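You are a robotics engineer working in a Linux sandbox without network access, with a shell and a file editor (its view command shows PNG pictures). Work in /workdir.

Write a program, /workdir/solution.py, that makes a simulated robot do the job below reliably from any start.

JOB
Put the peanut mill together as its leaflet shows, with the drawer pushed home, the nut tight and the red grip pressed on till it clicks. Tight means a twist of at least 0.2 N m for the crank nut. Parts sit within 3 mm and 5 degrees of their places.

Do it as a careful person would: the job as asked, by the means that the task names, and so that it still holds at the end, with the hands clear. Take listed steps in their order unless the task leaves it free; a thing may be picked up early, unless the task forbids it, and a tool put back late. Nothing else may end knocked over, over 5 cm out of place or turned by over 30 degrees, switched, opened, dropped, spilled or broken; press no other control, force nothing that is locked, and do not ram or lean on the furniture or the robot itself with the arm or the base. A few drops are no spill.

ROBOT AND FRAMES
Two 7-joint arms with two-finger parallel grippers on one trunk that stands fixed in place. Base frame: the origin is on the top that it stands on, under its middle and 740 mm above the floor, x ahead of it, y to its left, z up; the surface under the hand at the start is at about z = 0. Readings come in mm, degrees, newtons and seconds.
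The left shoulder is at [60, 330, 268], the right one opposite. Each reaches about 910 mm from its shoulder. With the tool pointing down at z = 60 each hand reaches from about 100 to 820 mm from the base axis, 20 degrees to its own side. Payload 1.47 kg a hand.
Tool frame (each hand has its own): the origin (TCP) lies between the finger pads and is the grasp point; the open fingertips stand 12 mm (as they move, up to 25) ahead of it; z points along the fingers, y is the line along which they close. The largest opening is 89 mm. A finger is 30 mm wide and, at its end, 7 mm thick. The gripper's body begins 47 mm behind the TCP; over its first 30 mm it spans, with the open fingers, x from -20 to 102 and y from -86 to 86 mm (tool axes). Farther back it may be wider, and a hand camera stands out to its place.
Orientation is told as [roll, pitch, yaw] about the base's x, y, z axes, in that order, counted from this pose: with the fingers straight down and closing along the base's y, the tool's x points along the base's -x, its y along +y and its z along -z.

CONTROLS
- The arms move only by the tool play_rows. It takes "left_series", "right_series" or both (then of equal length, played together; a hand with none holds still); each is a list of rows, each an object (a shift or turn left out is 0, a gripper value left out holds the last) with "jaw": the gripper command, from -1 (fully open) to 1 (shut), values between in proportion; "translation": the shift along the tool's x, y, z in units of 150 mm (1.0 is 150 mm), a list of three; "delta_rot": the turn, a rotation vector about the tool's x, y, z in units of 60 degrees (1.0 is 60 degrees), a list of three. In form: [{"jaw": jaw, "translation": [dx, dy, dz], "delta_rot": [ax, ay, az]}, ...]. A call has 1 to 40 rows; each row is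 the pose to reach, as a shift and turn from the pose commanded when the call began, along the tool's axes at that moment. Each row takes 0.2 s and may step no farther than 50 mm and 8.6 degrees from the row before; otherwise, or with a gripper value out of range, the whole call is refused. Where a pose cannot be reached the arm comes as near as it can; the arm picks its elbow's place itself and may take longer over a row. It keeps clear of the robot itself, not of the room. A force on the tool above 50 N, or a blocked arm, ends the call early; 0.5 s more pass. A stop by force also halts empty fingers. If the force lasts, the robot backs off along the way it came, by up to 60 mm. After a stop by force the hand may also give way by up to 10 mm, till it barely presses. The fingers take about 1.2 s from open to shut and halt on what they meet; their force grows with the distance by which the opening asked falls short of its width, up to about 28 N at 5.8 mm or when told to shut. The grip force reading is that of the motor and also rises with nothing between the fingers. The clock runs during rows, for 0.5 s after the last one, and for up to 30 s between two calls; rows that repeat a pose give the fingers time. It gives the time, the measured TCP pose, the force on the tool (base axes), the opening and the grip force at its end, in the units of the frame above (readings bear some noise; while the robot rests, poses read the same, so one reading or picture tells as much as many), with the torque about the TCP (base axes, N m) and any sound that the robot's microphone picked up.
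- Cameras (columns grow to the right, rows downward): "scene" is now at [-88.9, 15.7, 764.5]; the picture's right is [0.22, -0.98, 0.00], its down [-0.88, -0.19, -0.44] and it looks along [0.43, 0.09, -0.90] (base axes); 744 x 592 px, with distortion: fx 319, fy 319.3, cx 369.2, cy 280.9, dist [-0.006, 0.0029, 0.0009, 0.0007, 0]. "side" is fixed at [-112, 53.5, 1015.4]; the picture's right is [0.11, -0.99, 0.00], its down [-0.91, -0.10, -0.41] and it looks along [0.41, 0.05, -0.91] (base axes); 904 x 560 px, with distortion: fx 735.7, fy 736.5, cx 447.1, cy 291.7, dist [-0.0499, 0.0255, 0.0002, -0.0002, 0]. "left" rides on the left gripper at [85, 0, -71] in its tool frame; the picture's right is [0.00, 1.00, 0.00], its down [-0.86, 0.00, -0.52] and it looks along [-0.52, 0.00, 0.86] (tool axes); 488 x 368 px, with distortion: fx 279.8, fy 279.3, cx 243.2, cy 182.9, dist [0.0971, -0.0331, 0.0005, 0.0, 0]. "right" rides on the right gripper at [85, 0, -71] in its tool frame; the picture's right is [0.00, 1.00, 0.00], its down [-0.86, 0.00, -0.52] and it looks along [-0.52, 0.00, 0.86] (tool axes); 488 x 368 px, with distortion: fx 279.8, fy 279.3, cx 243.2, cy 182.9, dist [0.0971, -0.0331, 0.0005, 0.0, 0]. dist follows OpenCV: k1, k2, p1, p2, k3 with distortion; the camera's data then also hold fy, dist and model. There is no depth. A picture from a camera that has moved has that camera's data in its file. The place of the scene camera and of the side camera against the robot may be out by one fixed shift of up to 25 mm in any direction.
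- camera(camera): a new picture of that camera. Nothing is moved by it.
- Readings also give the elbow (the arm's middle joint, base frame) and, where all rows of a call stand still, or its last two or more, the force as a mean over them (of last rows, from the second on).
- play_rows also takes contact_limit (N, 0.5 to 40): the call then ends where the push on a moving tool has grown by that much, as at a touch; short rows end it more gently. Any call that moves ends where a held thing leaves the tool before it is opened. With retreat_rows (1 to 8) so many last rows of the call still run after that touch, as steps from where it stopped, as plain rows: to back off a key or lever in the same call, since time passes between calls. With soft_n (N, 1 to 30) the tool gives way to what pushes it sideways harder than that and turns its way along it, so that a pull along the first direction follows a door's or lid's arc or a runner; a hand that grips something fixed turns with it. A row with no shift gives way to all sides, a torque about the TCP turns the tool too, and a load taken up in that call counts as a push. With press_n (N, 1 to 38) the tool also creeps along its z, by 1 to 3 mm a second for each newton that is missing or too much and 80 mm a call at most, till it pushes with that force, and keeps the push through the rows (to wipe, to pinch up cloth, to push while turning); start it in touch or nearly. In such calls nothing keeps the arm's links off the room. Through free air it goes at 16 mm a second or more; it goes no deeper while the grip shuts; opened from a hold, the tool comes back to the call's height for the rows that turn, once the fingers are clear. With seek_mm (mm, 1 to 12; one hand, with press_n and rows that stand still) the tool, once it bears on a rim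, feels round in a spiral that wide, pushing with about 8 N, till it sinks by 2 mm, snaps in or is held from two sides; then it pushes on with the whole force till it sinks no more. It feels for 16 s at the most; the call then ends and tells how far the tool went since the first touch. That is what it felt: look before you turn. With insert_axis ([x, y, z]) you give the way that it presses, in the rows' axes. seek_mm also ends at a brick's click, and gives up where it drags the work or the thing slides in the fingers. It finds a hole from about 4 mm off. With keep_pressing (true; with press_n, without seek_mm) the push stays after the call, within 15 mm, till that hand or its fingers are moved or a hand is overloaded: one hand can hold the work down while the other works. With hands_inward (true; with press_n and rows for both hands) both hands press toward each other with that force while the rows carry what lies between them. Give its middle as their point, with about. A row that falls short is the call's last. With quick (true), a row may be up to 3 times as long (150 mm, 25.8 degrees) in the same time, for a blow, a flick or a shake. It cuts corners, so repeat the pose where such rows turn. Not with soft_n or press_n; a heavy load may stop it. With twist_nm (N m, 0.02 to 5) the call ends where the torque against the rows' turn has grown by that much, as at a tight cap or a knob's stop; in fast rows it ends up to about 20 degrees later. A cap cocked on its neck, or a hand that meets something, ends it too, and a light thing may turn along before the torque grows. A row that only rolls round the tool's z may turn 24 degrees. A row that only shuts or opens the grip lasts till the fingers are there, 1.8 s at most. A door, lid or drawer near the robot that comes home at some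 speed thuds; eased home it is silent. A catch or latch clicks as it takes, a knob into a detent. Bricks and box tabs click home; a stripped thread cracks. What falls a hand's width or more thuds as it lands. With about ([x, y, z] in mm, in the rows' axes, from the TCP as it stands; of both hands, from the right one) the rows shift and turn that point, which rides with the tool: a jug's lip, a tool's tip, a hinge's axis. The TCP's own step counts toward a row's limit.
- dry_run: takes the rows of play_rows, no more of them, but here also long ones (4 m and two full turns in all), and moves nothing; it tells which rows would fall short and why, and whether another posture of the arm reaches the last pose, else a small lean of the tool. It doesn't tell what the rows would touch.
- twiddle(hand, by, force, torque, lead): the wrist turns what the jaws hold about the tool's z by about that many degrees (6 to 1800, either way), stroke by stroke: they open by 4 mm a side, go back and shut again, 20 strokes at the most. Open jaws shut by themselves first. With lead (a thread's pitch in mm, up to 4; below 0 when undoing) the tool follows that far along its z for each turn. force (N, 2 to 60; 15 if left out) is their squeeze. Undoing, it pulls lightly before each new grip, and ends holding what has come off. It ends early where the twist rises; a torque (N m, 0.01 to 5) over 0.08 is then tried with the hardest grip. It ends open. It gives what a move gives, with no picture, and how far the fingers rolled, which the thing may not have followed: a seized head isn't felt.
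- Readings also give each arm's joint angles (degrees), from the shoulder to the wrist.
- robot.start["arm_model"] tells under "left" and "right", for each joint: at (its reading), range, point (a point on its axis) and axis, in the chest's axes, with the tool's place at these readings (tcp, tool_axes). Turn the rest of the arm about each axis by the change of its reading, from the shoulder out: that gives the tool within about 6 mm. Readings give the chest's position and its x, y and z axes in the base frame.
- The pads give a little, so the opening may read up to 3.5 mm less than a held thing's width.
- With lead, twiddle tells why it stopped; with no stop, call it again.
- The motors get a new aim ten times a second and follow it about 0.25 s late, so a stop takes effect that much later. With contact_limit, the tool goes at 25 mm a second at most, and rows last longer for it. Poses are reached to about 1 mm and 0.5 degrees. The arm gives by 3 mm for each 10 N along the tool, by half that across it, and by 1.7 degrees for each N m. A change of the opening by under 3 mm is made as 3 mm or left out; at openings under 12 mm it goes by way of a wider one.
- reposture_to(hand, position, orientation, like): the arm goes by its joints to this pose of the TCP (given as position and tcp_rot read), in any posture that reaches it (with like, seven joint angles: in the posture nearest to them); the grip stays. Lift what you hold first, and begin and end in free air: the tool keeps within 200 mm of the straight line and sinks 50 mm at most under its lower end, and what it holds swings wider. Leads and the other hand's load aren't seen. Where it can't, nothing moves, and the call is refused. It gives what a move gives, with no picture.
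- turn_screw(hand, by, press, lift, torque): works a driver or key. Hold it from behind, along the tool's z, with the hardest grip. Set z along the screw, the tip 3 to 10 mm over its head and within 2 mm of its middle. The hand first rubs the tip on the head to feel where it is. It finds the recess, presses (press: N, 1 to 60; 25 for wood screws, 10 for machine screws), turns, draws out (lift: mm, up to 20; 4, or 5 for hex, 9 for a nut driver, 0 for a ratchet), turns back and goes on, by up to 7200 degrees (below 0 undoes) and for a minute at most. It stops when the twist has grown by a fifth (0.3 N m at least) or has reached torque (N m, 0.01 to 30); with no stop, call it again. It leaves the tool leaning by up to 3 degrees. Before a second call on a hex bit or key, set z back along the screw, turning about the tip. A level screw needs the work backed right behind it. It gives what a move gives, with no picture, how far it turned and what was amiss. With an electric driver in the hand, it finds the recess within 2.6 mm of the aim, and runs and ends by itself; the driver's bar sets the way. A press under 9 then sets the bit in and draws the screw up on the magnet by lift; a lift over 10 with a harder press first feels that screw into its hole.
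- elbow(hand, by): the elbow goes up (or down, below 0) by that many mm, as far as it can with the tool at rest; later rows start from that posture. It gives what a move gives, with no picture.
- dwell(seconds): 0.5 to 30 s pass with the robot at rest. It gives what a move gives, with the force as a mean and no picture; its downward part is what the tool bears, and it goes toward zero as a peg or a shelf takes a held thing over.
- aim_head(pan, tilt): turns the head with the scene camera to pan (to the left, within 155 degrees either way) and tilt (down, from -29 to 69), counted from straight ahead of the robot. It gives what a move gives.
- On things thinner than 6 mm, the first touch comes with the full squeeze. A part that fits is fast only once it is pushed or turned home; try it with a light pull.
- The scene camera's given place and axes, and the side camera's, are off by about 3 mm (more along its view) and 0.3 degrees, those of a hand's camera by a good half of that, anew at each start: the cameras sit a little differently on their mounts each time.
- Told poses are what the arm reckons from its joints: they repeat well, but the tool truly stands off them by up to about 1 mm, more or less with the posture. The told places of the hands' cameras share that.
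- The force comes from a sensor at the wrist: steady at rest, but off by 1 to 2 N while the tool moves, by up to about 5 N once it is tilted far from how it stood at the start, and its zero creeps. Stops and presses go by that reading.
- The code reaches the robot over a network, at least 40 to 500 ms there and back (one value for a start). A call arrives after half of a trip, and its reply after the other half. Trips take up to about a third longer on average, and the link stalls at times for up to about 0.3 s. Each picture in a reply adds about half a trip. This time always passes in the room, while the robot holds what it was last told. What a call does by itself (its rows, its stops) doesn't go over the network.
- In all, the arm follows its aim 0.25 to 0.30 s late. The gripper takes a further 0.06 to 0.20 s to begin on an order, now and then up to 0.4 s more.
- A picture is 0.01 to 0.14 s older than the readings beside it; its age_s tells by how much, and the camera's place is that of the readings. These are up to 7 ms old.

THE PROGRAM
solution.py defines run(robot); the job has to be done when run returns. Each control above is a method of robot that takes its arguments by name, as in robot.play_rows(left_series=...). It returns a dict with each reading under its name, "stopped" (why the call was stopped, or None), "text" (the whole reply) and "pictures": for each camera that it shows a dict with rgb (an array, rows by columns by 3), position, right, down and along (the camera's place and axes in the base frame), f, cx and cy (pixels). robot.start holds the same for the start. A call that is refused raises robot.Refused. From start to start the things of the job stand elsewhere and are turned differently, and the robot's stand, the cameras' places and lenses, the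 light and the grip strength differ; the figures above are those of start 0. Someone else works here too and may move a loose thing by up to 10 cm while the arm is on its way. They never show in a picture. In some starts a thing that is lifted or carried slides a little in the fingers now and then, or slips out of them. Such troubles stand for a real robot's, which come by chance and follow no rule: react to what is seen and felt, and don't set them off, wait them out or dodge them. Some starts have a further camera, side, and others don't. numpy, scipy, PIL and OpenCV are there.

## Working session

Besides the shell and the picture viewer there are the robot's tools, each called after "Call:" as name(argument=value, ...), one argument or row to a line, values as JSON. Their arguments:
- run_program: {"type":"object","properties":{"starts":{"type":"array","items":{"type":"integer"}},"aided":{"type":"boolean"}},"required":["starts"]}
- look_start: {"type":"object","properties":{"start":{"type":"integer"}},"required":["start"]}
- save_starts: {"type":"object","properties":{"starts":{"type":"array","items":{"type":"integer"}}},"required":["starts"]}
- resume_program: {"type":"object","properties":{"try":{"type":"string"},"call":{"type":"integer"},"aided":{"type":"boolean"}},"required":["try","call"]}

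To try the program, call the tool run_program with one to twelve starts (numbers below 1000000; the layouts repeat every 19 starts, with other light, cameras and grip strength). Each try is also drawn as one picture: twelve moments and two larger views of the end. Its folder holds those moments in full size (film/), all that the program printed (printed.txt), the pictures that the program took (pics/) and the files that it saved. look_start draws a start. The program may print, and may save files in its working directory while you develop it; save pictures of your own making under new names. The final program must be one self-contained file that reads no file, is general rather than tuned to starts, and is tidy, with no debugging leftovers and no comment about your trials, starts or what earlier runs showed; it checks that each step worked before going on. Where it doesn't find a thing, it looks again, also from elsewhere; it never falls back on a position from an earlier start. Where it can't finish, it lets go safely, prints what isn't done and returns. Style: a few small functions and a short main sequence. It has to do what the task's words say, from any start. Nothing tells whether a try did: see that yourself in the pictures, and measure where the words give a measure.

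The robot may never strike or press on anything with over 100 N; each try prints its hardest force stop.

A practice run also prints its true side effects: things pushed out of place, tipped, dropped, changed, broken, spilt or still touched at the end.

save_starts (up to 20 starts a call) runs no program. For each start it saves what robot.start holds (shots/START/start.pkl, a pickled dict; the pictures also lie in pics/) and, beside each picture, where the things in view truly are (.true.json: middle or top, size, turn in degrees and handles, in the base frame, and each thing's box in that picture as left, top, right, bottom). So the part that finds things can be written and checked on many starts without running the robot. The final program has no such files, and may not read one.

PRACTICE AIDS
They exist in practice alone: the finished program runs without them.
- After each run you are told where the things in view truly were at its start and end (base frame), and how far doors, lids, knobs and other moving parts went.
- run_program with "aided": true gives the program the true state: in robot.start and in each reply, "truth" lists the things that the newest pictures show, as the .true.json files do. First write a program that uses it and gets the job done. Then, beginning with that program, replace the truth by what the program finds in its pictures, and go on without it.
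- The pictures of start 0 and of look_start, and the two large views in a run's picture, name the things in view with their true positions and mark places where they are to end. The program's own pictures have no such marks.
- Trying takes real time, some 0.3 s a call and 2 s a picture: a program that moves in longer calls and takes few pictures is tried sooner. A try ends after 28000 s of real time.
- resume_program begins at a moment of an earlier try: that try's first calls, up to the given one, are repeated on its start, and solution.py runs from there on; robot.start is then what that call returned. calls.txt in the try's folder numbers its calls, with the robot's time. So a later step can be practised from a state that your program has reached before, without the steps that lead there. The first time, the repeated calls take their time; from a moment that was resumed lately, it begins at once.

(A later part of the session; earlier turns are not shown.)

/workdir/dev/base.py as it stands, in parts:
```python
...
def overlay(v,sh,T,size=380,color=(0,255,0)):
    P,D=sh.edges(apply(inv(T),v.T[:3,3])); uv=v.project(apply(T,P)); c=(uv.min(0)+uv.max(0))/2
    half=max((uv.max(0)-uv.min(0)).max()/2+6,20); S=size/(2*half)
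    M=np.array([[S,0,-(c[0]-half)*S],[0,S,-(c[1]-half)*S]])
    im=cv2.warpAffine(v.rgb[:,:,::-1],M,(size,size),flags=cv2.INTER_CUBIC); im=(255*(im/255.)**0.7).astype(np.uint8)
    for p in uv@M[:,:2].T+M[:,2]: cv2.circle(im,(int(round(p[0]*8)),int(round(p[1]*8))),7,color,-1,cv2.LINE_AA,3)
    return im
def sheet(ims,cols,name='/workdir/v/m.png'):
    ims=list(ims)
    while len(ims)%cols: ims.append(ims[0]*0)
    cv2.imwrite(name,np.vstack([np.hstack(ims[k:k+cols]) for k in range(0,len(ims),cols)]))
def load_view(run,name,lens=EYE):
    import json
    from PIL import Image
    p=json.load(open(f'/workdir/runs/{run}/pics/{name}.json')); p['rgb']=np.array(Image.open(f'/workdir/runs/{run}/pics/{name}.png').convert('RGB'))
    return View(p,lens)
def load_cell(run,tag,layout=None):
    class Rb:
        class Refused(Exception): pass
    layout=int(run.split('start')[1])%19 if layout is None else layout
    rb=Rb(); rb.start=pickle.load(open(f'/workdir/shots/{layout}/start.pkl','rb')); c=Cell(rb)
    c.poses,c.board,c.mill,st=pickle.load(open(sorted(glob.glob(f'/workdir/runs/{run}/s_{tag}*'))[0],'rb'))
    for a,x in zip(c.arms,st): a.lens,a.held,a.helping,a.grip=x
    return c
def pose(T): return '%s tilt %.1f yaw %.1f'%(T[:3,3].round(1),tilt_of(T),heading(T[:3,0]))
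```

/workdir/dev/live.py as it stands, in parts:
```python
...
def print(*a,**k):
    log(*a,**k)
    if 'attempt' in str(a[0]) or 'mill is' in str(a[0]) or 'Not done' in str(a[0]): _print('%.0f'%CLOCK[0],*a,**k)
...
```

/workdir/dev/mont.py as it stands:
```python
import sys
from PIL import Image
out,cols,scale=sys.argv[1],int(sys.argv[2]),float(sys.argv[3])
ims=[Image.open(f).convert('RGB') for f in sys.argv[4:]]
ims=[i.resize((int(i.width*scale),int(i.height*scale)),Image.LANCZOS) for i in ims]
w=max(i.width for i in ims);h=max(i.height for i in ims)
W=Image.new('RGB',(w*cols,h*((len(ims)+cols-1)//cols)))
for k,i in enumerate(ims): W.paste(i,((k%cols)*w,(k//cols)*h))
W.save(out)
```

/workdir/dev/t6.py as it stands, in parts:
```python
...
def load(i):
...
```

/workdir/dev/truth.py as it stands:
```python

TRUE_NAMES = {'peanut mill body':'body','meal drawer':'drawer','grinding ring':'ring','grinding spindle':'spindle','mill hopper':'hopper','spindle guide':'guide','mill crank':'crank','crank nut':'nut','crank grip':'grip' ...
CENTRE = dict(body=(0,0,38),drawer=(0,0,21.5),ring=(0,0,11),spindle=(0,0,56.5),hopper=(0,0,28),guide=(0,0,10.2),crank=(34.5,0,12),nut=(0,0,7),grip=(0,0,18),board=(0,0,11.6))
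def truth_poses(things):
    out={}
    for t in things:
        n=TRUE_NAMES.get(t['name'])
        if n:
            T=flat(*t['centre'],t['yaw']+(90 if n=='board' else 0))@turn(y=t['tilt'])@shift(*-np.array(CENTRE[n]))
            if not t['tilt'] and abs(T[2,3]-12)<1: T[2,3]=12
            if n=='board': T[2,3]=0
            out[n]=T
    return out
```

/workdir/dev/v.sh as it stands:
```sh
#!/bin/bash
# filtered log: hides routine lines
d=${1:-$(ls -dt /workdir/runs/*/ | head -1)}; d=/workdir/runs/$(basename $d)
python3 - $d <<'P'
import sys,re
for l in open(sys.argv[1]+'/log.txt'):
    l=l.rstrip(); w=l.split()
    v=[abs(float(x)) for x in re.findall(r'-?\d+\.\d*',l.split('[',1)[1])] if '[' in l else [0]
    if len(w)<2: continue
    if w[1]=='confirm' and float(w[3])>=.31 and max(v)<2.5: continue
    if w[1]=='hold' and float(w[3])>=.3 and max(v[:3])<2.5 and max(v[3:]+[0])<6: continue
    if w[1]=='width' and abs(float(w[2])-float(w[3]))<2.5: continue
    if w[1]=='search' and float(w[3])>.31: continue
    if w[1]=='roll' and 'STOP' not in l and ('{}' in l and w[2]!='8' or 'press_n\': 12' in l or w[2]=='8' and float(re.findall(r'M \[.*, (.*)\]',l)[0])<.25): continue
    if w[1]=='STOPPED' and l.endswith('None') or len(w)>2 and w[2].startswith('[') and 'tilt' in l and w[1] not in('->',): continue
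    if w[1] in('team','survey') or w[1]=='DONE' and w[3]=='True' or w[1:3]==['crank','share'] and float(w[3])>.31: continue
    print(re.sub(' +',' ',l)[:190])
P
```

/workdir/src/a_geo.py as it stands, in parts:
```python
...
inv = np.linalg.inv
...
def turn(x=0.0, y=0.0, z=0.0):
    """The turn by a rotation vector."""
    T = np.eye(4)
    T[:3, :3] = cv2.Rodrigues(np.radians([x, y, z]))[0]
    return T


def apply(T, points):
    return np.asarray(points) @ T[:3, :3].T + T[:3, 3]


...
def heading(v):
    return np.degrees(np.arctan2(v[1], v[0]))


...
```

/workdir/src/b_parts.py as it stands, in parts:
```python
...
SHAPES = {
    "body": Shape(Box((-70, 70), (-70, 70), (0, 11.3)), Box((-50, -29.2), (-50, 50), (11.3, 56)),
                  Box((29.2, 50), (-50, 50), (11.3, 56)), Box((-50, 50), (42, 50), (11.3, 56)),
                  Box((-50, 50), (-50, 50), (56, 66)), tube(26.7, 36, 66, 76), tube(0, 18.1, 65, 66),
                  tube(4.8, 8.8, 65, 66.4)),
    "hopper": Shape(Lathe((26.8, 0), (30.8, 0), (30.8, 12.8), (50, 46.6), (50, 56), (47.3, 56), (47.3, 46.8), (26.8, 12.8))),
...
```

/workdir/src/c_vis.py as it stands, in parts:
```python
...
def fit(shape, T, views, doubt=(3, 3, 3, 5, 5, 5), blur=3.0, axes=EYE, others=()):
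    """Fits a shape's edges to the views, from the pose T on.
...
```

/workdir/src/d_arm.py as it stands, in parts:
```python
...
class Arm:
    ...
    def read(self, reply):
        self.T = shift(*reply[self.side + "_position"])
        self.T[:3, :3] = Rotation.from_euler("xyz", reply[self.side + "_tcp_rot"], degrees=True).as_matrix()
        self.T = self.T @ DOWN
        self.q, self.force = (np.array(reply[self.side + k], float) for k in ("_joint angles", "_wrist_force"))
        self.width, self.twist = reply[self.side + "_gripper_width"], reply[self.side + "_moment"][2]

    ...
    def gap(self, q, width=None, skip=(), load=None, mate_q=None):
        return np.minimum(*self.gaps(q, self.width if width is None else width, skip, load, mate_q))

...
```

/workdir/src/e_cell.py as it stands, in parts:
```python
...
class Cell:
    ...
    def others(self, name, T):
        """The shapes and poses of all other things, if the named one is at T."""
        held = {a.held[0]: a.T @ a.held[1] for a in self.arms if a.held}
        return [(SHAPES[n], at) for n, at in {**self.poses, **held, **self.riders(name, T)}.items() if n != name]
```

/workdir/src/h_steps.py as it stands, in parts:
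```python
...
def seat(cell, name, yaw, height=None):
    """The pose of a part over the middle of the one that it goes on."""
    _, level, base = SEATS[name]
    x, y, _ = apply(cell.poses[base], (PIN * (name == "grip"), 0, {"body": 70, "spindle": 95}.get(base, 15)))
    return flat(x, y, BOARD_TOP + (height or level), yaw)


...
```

View /workdir/v/m.png

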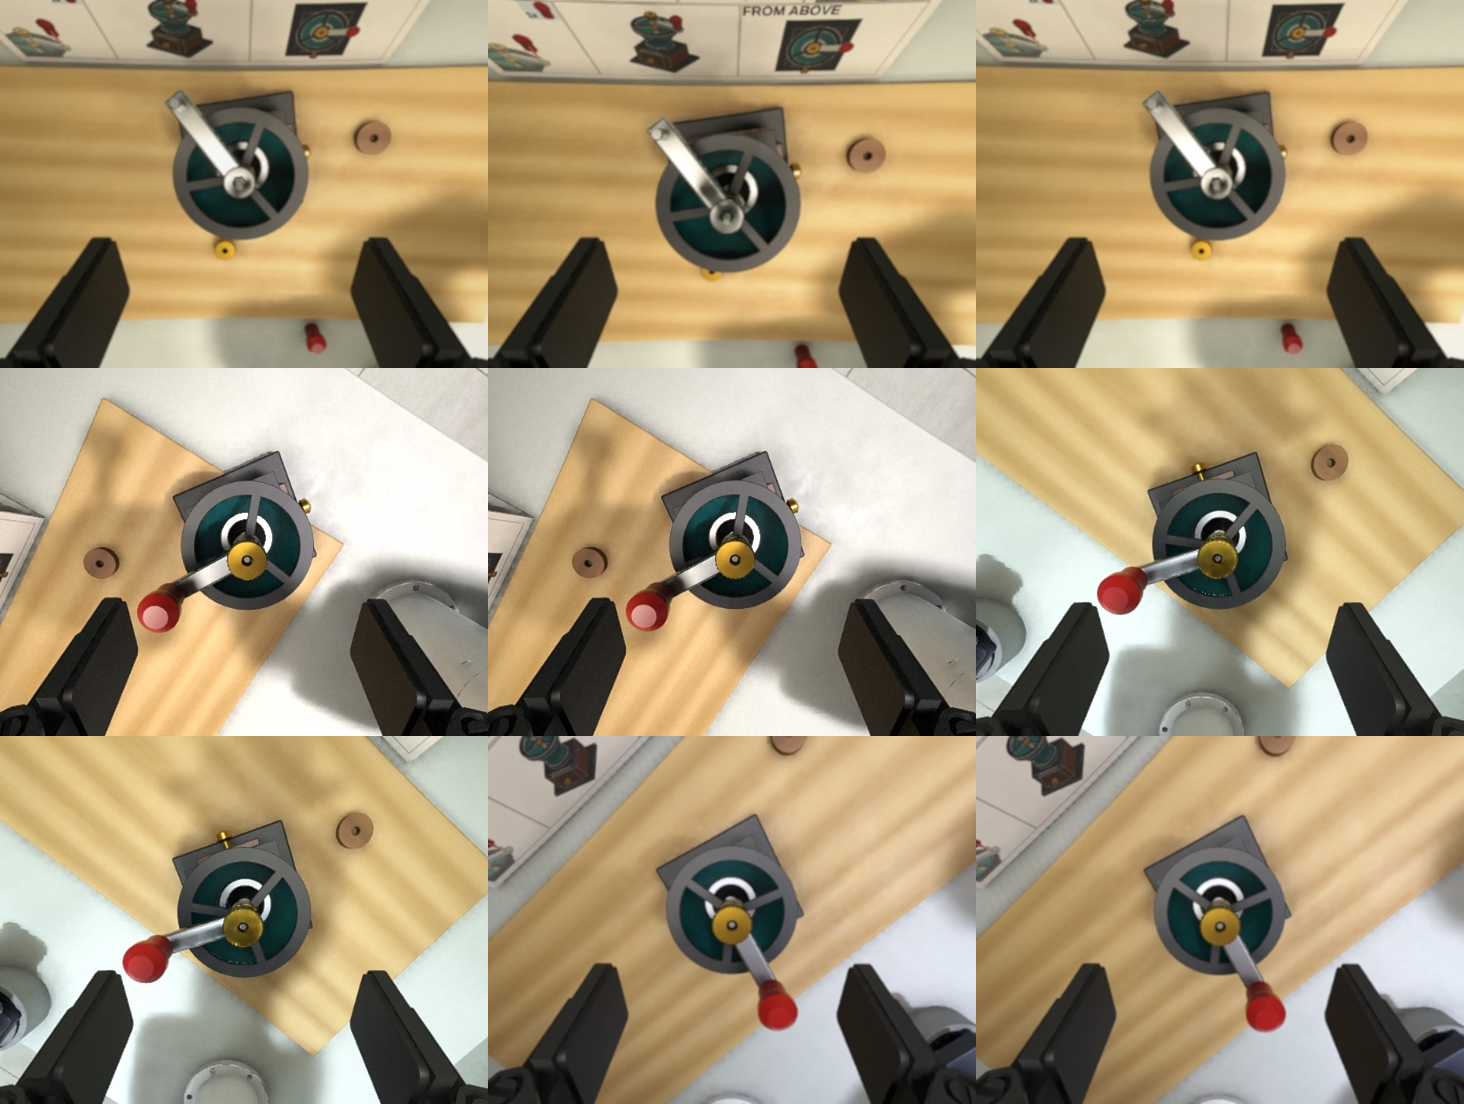

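```bash
cd /workdir; cat > dev/y1.py <<'E'
exec(open('/workdir/dev/base.py').read())
c=load_cell('039_start72','trouble_589')
v=load_view('039_start72','349_left',c.arms[0].lens)
for n in c.mill: print(n,pose(c.poses[n]))
T0=seat(c,'crank',heading(c.poses['crank'][:,0]))@turn(y=5)
T,s,n=fit(SHAPES['crank'],T0,[v],(2,2,.7,2,2,4),3,others=c.others('crank',T0))
print(pose(T0),pose(T),s,n)
for k in c.poses:
    print(k,SHAPES[k].gap(apply(inv(c.poses[k])@T,SHAPES['crank'].hull)).min().round(1),end='; ')
sheet([overlay(v,SHAPES['crank'],T,600)],1)
E
python dev/y1.py
```

```text
body [437.8 -90.8  12. ] tilt 0.0 yaw 8.3
drawer [ 441.3 -110.2   24.2] tilt 0.1 yaw 8.2
ring [438.3 -91.1  76.8] tilt 0.2 yaw 8.4
spindle [438.8 -95.   72. ] tilt 1.6 yaw 38.5
hopper [438.2 -90.5  87.1] tilt 0.3 yaw -21.7
guide [437.  -90.1 137. ] tilt 0.8 yaw 9.7
crank [436.8 -90.  159.4] tilt 0.0 yaw 39.2
[436.8 -90.  159.4] tilt 5.0 yaw 39.2 [438.6 -90.2 159.6] tilt 6.1 yaw 37.8 0.45808715302390934 250.19654880473405
body 68.1; stand 190.1; grip 297.0; nut 169.6; drawer 91.4; ring 58.5; spindle -5.4; hopper 11.3; guide 0.8; crank -2.9; 
```

View /workdir/v/m.png

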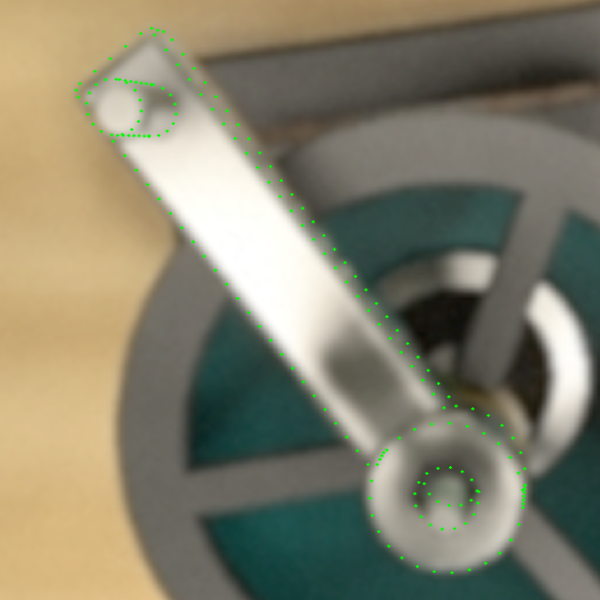

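```bash
cd /workdir; dev/v.sh 039_start65 | cut -c1-170 | grep -v "confirm\|sunk\|hold " | head -130
```

```text
126 TRUE body (412 -31 12.0 t0 y-11)
163 clasp drawer right tilt 0/0 [306.44 239.01 12. ] tilt 0.0 yaw 146.0
205 touch drawer h 12.6 miss [-10.5 -50. -0.9] F [ 0. -0.2 -0.9]
210 touch drawer h 14.5 miss [ -9.9 -50.2 -0.2] F [-0.5 -0.9 -0.9]
215 touch drawer h 14.5 miss [-10.5 -51.3 0.4] F [-0.8 -0.7 -0.9]
220 touch drawer h 14.7 miss [ -9. -48.1 0.6] F [-0.3 -1.1 0.2]
228 touch drawer h 12.1 miss [-10.1 -49.9 -0.4] F [ 0.6 -0.8 0.4]
230 drawer, attempt 1: the drawer does not go into the opening
235 set_down drawer
248 touch drawer h -0.1 miss [0.3 0.4 7.9] F [-0.4 -0.3 -0.2]
260 clasp drawer right tilt 0/0 [277.64 36.26 12. ] tilt 0.0 yaw 150.2
287 touch drawer h 33.7 miss [0.9 0.1 8.7] F [ 0.5 -1. 0.7]
287 drawer, attempt 2: the drawer slipped out
359 clasp drawer right tilt 7/0 [ 362.63 -147.56 16.63] tilt 7.3 yaw -10.7
443 line right miss 6.2 [ 0. -0.9 -0.5] stopped
462 TRUE body (412 -31 12.0 t0 y-11) drawer(1 -20 12.5 t0 y-0)
477 clasp ring right tilt 17/0 [178.72 80.66 5.09] tilt 16.7 yaw 2.5
497 STOPPED [ 80. 1. 3. 139. -26. 40. 8.] [ 54. 1. 1. 130. -9. 47. -3.] [ 68. 1. -4. 134. -15. 44. 0.] stopped (right hand): the held thing left the tool; the commanded p
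499 STOP right reposture_to stopped (right hand): the held thing left the tool; the commanded pose is now the measured one
499 ring, attempt 1: the arm met something on its way
567 clasp ring right tilt 0/0 [218.25 76.44 12. ] tilt 0.0 yaw 0.8
627 touch ring h 72.4 miss [-0.2 -0.2 12.4] F [ 0.2 -0.1 -2.1]
635 TRUE body (412 -31 12.0 t0 y-11) drawer(1 -20 12.5 t0 y-0) ring(1 0 66.0 t0 y74)
642 clasp spindle left tilt 7/90 [ 474.91 -162.48 29.05] tilt 97.0 yaw -130.1
674 spindle, attempt 1: the mill is not where it was
676 set_down spindle
688 touch spindle h 16.2 miss [-0.4 0.2 7.2] F [-0.4 0.5 -1.4]
698 clasp spindle right tilt 7/90 [ 334.23 -255.34 29.03] tilt 97.0 yaw -60.4
744 touch spindle h 56.3 miss [-0.1 0. 4.8] F [-0.2 -0.4 -0.3]
749 TRUE body (412 -31 12.0 t0 y-11) drawer(1 -20 12.5 t0 y-0) ring(1 0 66.0 t0 y74) spindle(1 0 57.5 t0 y94)
772 clasp hopper left tilt 15/15 [484.26 318.03 12. ] tilt 0.0 yaw 0.6
790 STOP left play_rows stopped in row 5 (left hand): the held thing left the tool; the commanded pose is now the measured one
790 hopper, attempt 1: the hopper slipped out
855 clasp hopper left tilt 0/0 [478.99 356.8 12. ] tilt 0.0 yaw 1.2
928 touch hopper h 75.1 miss [-0.1 -0.3 5.1] F [ 0.3 0.6 -0.4]
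936 TRUE body (412 -31 12.0 t0 y-11) ring(1 0 66.0 t0 y74) spindle(1 0 57.5 t0 y94) hopper(1 -1 76.0 t0 y15)
943 clasp guide left tilt 0/0 [451.15 161.04 12. ] tilt 0.0 yaw 30.0
960 STOP left play_rows stopped in row 4 (left hand): the held thing left the tool; the commanded pose is now the measured one
960 guide, attempt 1: the guide slipped out
1022 clasp guide left tilt 0/0 [452.16 161.35 12. ] tilt 0.0 yaw 24.4
1076 STOPPED [ 12. 1. 12. 136. -0. 44. 17.] [ 37. -10. -12. 128. -3. 55. -16.] [ 34. -9. -10. 129. -3. 53. -12.] stopped (left hand): the held thing left the tool; the co
1078 STOP left reposture_to stopped (left hand): the held thing left the tool; the commanded pose is now the measured one
1078 guide, attempt 2: the arm met something on its way
1140 clasp guide left tilt 0/0 [476.52 152.61 12. ] tilt 0.0 yaw 114.8
1188 guide, attempt 3: the fingers missed the guide
1206 look_round guide
1238 -> True [442.35 193.08 12. ] tilt 0.0 yaw -5.7
1238 clasp guide left tilt 0/0 [442.35 193.08 12. ] tilt 0.0 yaw -5.7
1261 STOP left play_rows stopped in row 5 (left hand): the held thing left the tool; the commanded pose is now the measured one
1261 guide, attempt 4: the guide slipped out
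1339 clasp guide left tilt 0/0 [442.41 191.1 12. ] tilt 0.0 yaw 0.8
1407 touch guide h 128.2 miss [ 0.6 -0.8 9.4] F [ 0.4 -0.1 0.3]
1414 TRUE body (412 -31 12.0 t0 y-11) spindle(0 0 57.5 t0 y94) hopper(0 0 76.0 t0 y15) guide(0 0 124.8 t0 y-120)
1426 clasp crank right tilt 0/0 [ 422.78 -323.29 12. ] tilt 0.0 yaw 79.2
1459 touch crank h 156.3 miss [ 0.3 -0.1 14.9] F [-0.9 -0.2 1. ]
1468 roll 70 {'press_n': 2} z 193.0 F [-0.4 0. 0.9] M [0.02, -0.08, 0.01] q7 112
1479 roll 70 {'press_n': 2} z 191.2 F [-0.2 0.6 0.8] M [-0.04, -0.06, 0.0] q7 112
1487 TRUE body (412 -31 12.0 t0 y-11) spindle(1 -2 57.5 t1 y69) hopper(1 0 76.0 t0 y15) guide(1 -1 124.8 t0 y-120) crank(1 1 150.9 t8 y-51)
1493 crank yaw -61.7
1496 clasp nut left tilt 0/0 [ 318.76 -335.9 12. ] tilt 0.0 yaw 0.0
1552 STOPPED [-15. -5. -7. 140. 9. 38. 17.] [ 16. 1. -4. 124. 4. 52. -28.] [ -5. -2. 1. 132. 7. 46. -7.] stopped (left hand): the held thing left the tool; the commanded 
1554 HEARD thud
1554 STOP left reposture_to stopped (left hand): the held thing left the tool; the commanded pose is now the measured one
1554 nut, attempt 1: the arm met something on its way
1574 crank yaw -60.9
1625 search nut 0.17
1625 look_round nut
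1678 search nut 0.18
1678 -> False [ 454.57 -185.32 12. ] tilt 0.0 yaw -0.0
1678 nut, attempt 2: the nut is nowhere to be seen
1691 crank yaw -61.4
1750 search nut 0.14
1750 look_round nut
1803 search nut 0.18
1803 -> False [ 455.17 -185.4 12. ] tilt 0.0 yaw -0.0
1803 nut, attempt 3: the nut is nowhere to be seen
1816 crank yaw -61.5
1875 search nut 0.15
1875 look_round nut
1928 search nut 0.11
1928 -> False [365.19 41.83 26.2 ] tilt 180.0 yaw -180.0
1928 nut, attempt 4: the nut is nowhere to be seen
1941 crank yaw -61.2
1999 search nut 0.16
1999 look_round nut
2052 search nut 0.10
2052 -> False [367.73 41.41 26.2 ] tilt 180.0 yaw 180.0
2052 nut, attempt 5: the nut is nowhere to be seen
2065 crank yaw -61.2
2125 search nut 0.15
2125 look_round nut
2181 search nut 0.18
2181 -> False [ 454.57 -185.85 12. ] tilt 0.0 yaw -0.0
2181 nut, attempt 6: the nut is nowhere to be seen
2181 DONE nut False real 3418
2181 TRUE body (412 -31 12.0 t0 y-11) spindle(1 -2 57.5 t1 y69) guide(1 -1 124.8 t0 y-120) crank(0 1 150.9 t8 y-51) nut(177 668 2.0 t90 y-57)
2193 Not done: nut, grip
```

```bash
cd /workdir; dev/v.sh 039_start67 | cut -c1-170 | grep -v "confirm\|sunk\|hold " | head -100; grep -c "left the tool" runs/03[69]*/log.txt
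```

```text
105 TRUE body (310 0 12.0 t0 y-90)
141 clasp ring right tilt 0/0 [190.4 -5.47 12. ] tilt 0.0 yaw -0.4
157 set_down ring
167 touch ring h -1.7 miss [0.3 0.8 6.3] F [-0.3 0.2 -1.9]
176 clasp drawer right tilt 0/0 [193.61 141.24 12. ] tilt 0.0 yaw 78.0
194 STOP right play_rows stopped in row 5 (right hand): the held thing left the tool; the commanded pose is now the measured one
194 drawer, attempt 1: the drawer slipped out
255 clasp drawer right tilt 0/0 [193.86 141.97 12. ] tilt 0.0 yaw 78.0
336 line right miss 6.3 [-1.5 -0.1 -0.2] stopped
354 TRUE body (310 0 12.0 t0 y-90) drawer(-1 -20 12.5 t0 y0)
361 clasp ring left tilt 0/0 [ 322.12 -147.02 12. ] tilt 0.0 yaw 0.5
388 touch ring h 64.3 miss [-0. 0.6 4.3] F [ 0.4 0.3 -2.1]
393 TRUE body (310 0 12.0 t0 y-90) drawer(-1 -20 12.5 t0 y0) ring(0 1 66.0 t0 y-111)
400 clasp spindle left tilt 0/0 [ 280.48 -338.28 12. ] tilt 0.0 yaw -0.0
416 STOP left play_rows stopped in row 5 (left hand): the held thing left the tool; the commanded pose is now the measured one
416 spindle, attempt 1: the spindle slipped out
486 clasp spindle left tilt 0/0 [ 280.9 -339.8 12. ] tilt 0.0 yaw -0.0
558 touch spindle h 56.7 miss [ 0.5 -0.3 5.2] F [-0.5 0.1 -1.4]
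566 TRUE body (310 0 12.0 t0 y-90) drawer(-1 -20 12.5 t0 y0) ring(0 1 66.0 t0 y-111) spindle(0 0 57.5 t0 y-32)
571 clasp hopper left tilt 0/0 [442.19 331.32 12. ] tilt 0.0 yaw 0.0
604 touch hopper h 75.3 miss [-0.4 0.2 5.3] F [-0.3 0.3 0.3]
610 TRUE body (310 0 12.0 t0 y-90) ring(0 1 66.0 t0 y-111) spindle(0 0 57.5 t0 y-32) hopper(0 1 76.0 t0 y118)
615 clasp guide left tilt 0/0 [405.21 155.35 12. ] tilt 0.0 yaw 29.6
646 touch guide h 125.0 miss [0.3 0. 6.2] F [-0.6 0.8 0. ]
652 TRUE body (310 0 12.0 t0 y-90) spindle(0 0 57.5 t0 y-32) hopper(0 1 76.0 t0 y118) guide(0 1 124.8 t0 y0)
657 clasp crank left tilt 0/0 [ 452.74 -155.54 12. ] tilt 0.0 yaw 96.8
684 touch crank h 156.2 miss [-0. -0.3 14.8] F [-0.3 0.9 0.6]
692 roll 70 {'press_n': 2} z 189.5 F [0.5 0.5 2.4] M [-0.06, -0.01, 0.01] q7 -7
699 TRUE body (310 0 12.0 t0 y-90) spindle(-0 1 57.5 t1 y-80) hopper(0 1 76.0 t0 y118) guide(0 1 124.8 t0 y0) crank(-1 0 146.6 t1 y31)
703 crank yaw -59.4
706 clasp nut left tilt 0/0 [ 360.81 -233.62 12. ] tilt 0.0 yaw -0.0
720 STOPPED [61. 39. 1. 80. -0. 60. 2.] [ 33. 15. 24. 120. -49. 24. -1.] [ 51. 31. 10. 93. -20. 50. -0.] stopped (left hand): the held thing left the tool; the commanded 
723 STOP left reposture_to stopped (left hand): the held thing left the tool; the commanded pose is now the measured one
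723 nut, attempt 1: the arm met something on its way
732 crank yaw -59.3
780 search nut 0.15
780 look_round nut
827 search nut 0.11
827 -> False [248.7 -55.63 12. ] tilt 0.0 yaw -0.0
827 nut, attempt 2: the nut is nowhere to be seen
836 crank yaw -60.1
890 search nut 0.15
890 look_round nut
936 search nut 0.11
936 -> False [248.44 -55.84 12. ] tilt 0.0 yaw 0.0
936 nut, attempt 3: the nut is nowhere to be seen
948 crank yaw -59.8
1000 search nut 0.13
1000 look_round nut
1049 search nut 0.27
1049 -> True [ 524.64 -224.02 0. ] tilt 0.0 yaw 0.0
1049 clear_round nut
1049 nut, attempt 4: no hand can take the nut in a way that suits its place
1062 crank yaw -59.4
1069 look_round nut
1097 search nut 0.22
1097 -> True [ 524.63 -223.95 0. ] tilt 0.0 yaw 0.0
1097 clear_round nut
1097 nut, attempt 5: no hand can take the nut in a way that suits its place
1107 crank yaw -59.8
1109 look_round nut
1134 search nut 0.23
1134 -> True [ 524.35 -223.84 0. ] tilt 0.0 yaw -0.0
1134 clear_round nut
1134 nut, attempt 6: no hand can take the nut in a way that suits its place
1134 DONE nut False real 2115
1134 TRUE body (310 0 12.0 t0 y-90) spindle(-0 1 57.5 t1 y-80) guide(0 1 124.8 t0 y0) crank(-1 0 146.6 t1 y31) nut(224 214 2.0 t180 y22)
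1143 Not done: nut, grip
runs/036_start38/log.txt:0
runs/036_start40/log.txt:0
runs/036_start42/log.txt:0
runs/036_start44/log.txt:0
runs/036_start51/log.txt:4
runs/036_start55/log.txt:1
runs/039_start60/log.txt:1
runs/039_start62/log.txt:0
runs/039_start64/log.txt:0
runs/039_start65/log.txt:9
runs/039_start67/log.txt:4
runs/039_start68/log.txt:0
runs/039_start69/log.txt:1
runs/039_start70/log.txt:6
runs/039_start71/log.txt:0
runs/039_start72/log.txt:0
runs/039_start73/log.txt:0
runs/039_start75/log.txt:2
```

```bash
cd /workdir; ls runs/039_start67/film runs/039_start65/film; ls runs/039_start67/pics | tail -24 | tr '\n' ' '; python - <<'E'
import json
t=json.load(open('/workdir/shots/10/pics/000_scene.true.json')) if 0 else None
import glob
print(glob.glob('/workdir/shots/10/pics/*'))
E
```

```text
runs/039_start65/film:
00_0s.png
01_52s.png
02_157s.png
03_245s.png
04_416s.png
05_636s.png
06_833s.png
07_1054s.png
08_1304s.png
09_1567s.png
10_1935s.png
11_2193s.png

runs/039_start67/film:
00_0s.png
01_32s.png
02_87s.png
03_154s.png
04_219s.png
05_304s.png
06_414s.png
07_547s.png
08_692s.png
09_917s.png
10_1024s.png
11_1143s.png
589_left.json 589_left.png 593_right.json 593_right.png 596_right.json 596_right.png 603_left.json 603_left.png 608_right.json 608_right.png 612_right.json 612_right.png 614_right.json 614_right.png 616_right.json 616_right.png 619_right.json 619_right.png 625_left.json 625_left.png 630_right.json 630_right.png 631_scene.json 631_scene.png ['/workdir/shots/10/pics/000_scene.png', '/workdir/shots/10/pics/000_left.json', '/workdir/shots/10/pics/000_left.png', '/workdir/shots/10/pics/000_side.true.json', '/workdir/shots/10/pics/000_scene.json', '/workdir/shots/10/pics/000_scene.true.json', '/workdir/shots/10/pics/000_right.true.json', '/workdir/shots/10/pics/000_right.png',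 '/workdir/shots/10/pics/000_left.true.json', '/workdir/shots/10/pics/000_side.json', '/workdir/shots/10/pics/000_right.json', '/workdir/shots/10/pics/000_side.png']
```

View /workdir/runs/039_start67/film.png

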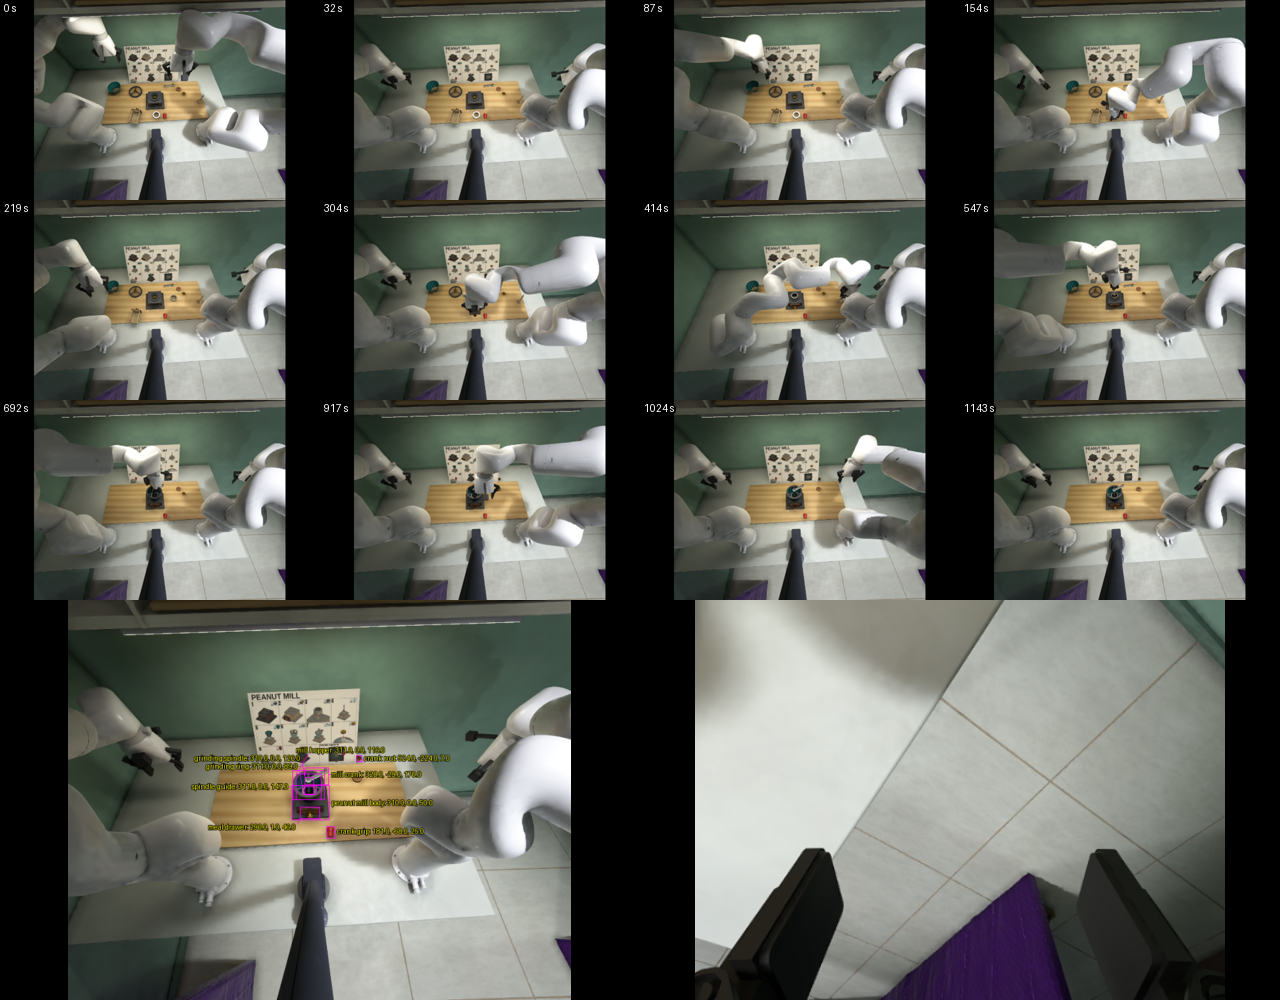

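```bash
cd /workdir; python - <<'E'
import json,glob,numpy as np
t=json.load(open('shots/10/pics/000_scene.true.json'))
t=t if isinstance(t,list) else t.get('things',t)
for x in t: print({k:v for k,v in x.items() if k not in('box',)})
E
ls shots
```

```text
{'name': 'peanut mill body', 'centre': [310.0, 0.0, 50.0], 'size': [140.0, 140.0, 76.0], 'yaw': -90.0, 'tilt': 0, 'foot_top_z': [12.0, 88.0]}
{'name': 'meal drawer', 'centre': [194.0, 141.0, 34.0], 'size': [70.0, 116.0, 43.0], 'yaw': 78.0, 'tilt': 0, 'foot_top_z': [12.0, 55.0]}
{'name': 'grinding ring', 'centre': [190.0, -6.0, 23.0], 'size': [52.0, 52.0, 22.0], 'yaw': -168.0, 'tilt': 0, 'foot_top_z': [12.0, 34.0]}
{'name': 'grinding spindle', 'centre': [280.0, -339.0, 69.0], 'size': [32.0, 32.0, 113.0], 'yaw': -133.0, 'tilt': 0, 'foot_top_z': [12.0, 125.0]}
{'name': 'mill hopper', 'centre': [430.0, 316.0, 40.0], 'size': [100.0, 100.0, 56.0], 'yaw': 74.0, 'tilt': 0, 'foot_top_z': [12.0, 68.0]}
{'name': 'spindle guide', 'centre': [405.0, 155.0, 22.0], 'size': [109.0, 109.0, 20.0], 'yaw': -90.0, 'tilt': 0, 'foot_top_z': [12.0, 33.0]}
{'name': 'mill crank', 'centre': [449.0, -123.0, 24.0], 'size': [90.0, 21.0, 24.0], 'yaw': 97.0, 'tilt': 0, 'foot_top_z': [12.0, 36.0]}
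{'name': 'crank nut', 'centre': [360.0, -234.0, 19.0], 'size': [28.0, 28.0, 14.0], 'yaw': -48.0, 'tilt': 0, 'foot_top_z': [12.0, 26.0]}
{'name': 'crank grip', 'centre': [181.0, -66.0, 25.0], 'size': [28.0, 28.0, 36.0], 'yaw': 178.0, 'tilt': 82, 'foot_top_z': [9.0, 41.0]}
{'name': 'peanut mill board', 'centre': [320.0, 0.0, 12.0], 'size': [760.0, 340.0, 23.0], 'yaw': -90.0, 'tilt': 0, 'foot_top_z': [0.0, 23.0]}
{'name': 'peanut mill leaflet', 'centre': [592.0, 0.0, 133.0], 'size': [420.0, 193.0, 265.0], 'yaw': -90.0, 'tilt': 0, 'foot_top_z': [0.0, 265.0]}
{'name': 'new year tray board', 'centre': [510.0, -153.0, 626.0], 'size': [760.0, 340.0, 12.0], 'yaw': -90.0, 'tilt': 0, 'foot_top_z': [620.0, 632.0]}
{'name': 'window lid', 'centre': [540.0, 112.0, 661.0], 'size': [216.0, 216.0, 57.0], 'yaw': -90.0, 'tilt': 0, 'foot_top_z': [632.0, 689.0]}
0
1
10
11
12
13
14
15
16
17
18
2
3
4
5
6
7
8
9
```

```bash
cd /workdir; python dev/mont.py v/m.png 5 0.42 $(for i in $(seq 0 18); do echo shots/$i/pics/000_scene.png; done)
```

```text
(no output)
```

View /workdir/v/m.png

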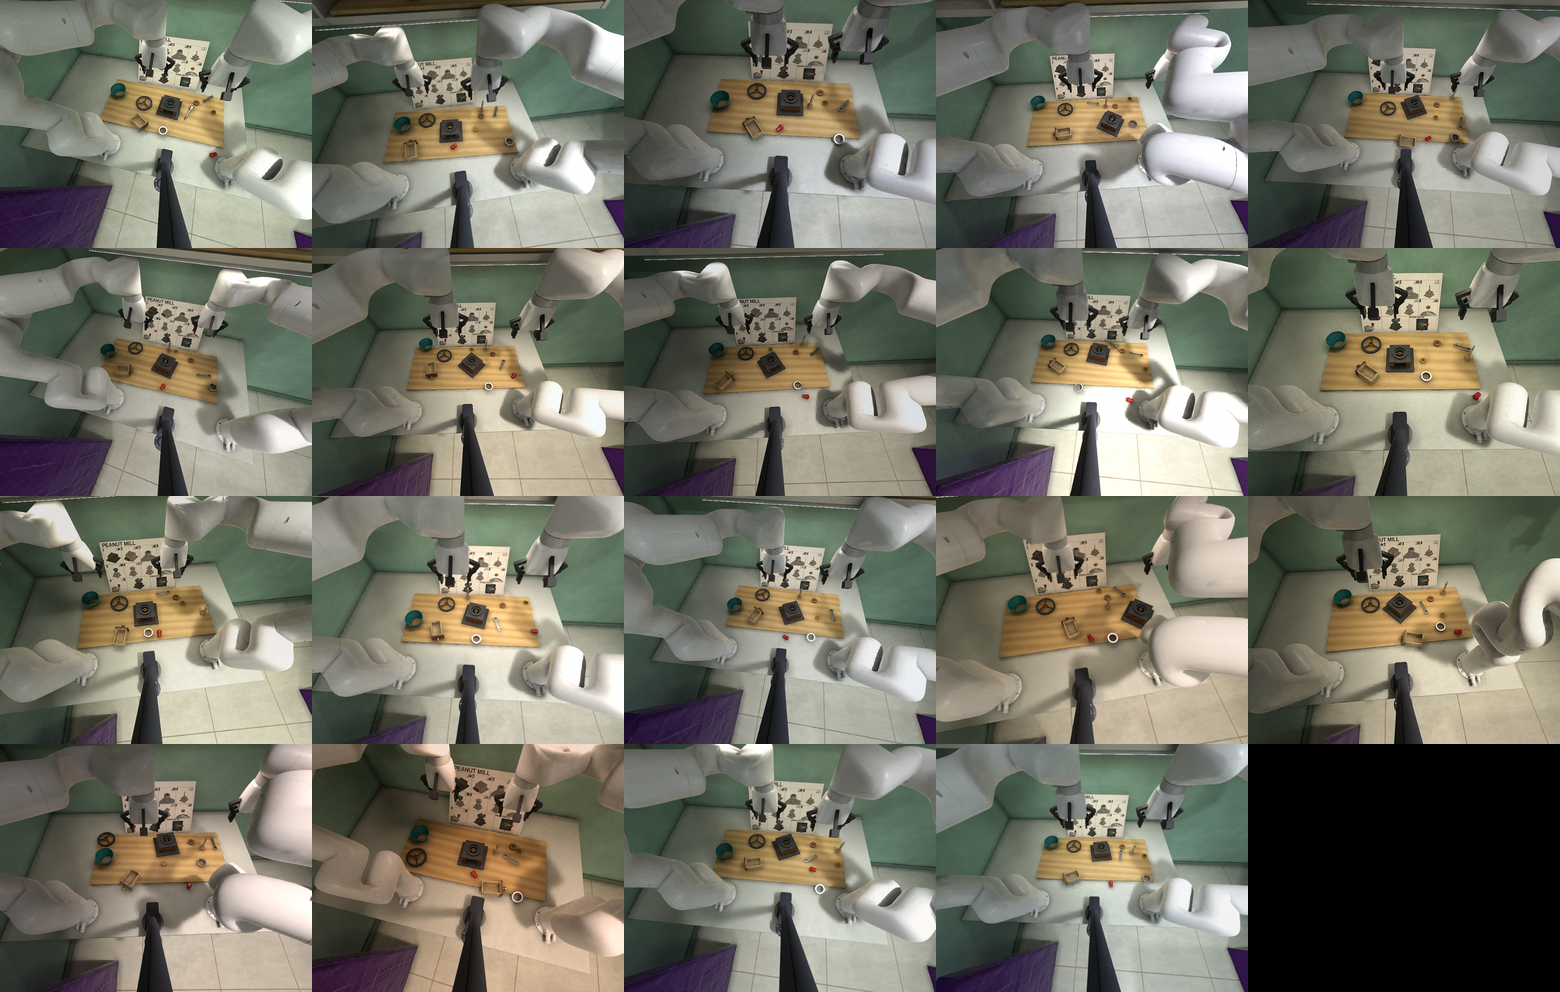

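```bash
cd /workdir; python - <<'E'
import json,glob,numpy as np
for s in range(19):
    T={}
    for f in glob.glob(f'shots/{s}/pics/*.true.json'):
        t=json.load(open(f)); t=t if isinstance(t,list) else t.get('things',t)
        for x in t: T[x['name']]=x
    b,l=T['peanut mill board'],T['peanut mill leaflet']
    a=np.radians(b['yaw']+90); d=np.array(l['centre'][:2])-b['centre'][:2]
    print(s,b['centre'],b['yaw'],np.round([d[0]*np.cos(a)+d[1]*np.sin(a),-d[0]*np.sin(a)+d[1]*np.cos(a)]),l['yaw'],l['size'])
E
```

```text
0 [351.0, 65.0, 12.0] -91.0 [292.  22.] -90.0 [420.0, 193.0, 265.0]
1 [342.0, 31.0, 12.0] -93.0 [302.  47.] -90.0 [420.0, 193.0, 265.0]
2 [370.0, 0.0, 12.0] -90.0 [273. -14.] -90.0 [420.0, 193.0, 265.0]Traceback (most recent call last):
  File "<stdin>", line 7, in <module>
KeyError: 'peanut mill leaflet'
```

```bash
cd /workdir; python dev/mont.py v/m.png 2 1.5 runs/039_start67/pics/{603_left,608_right,612_right,614_right}.png
```

```text
(no output)
```

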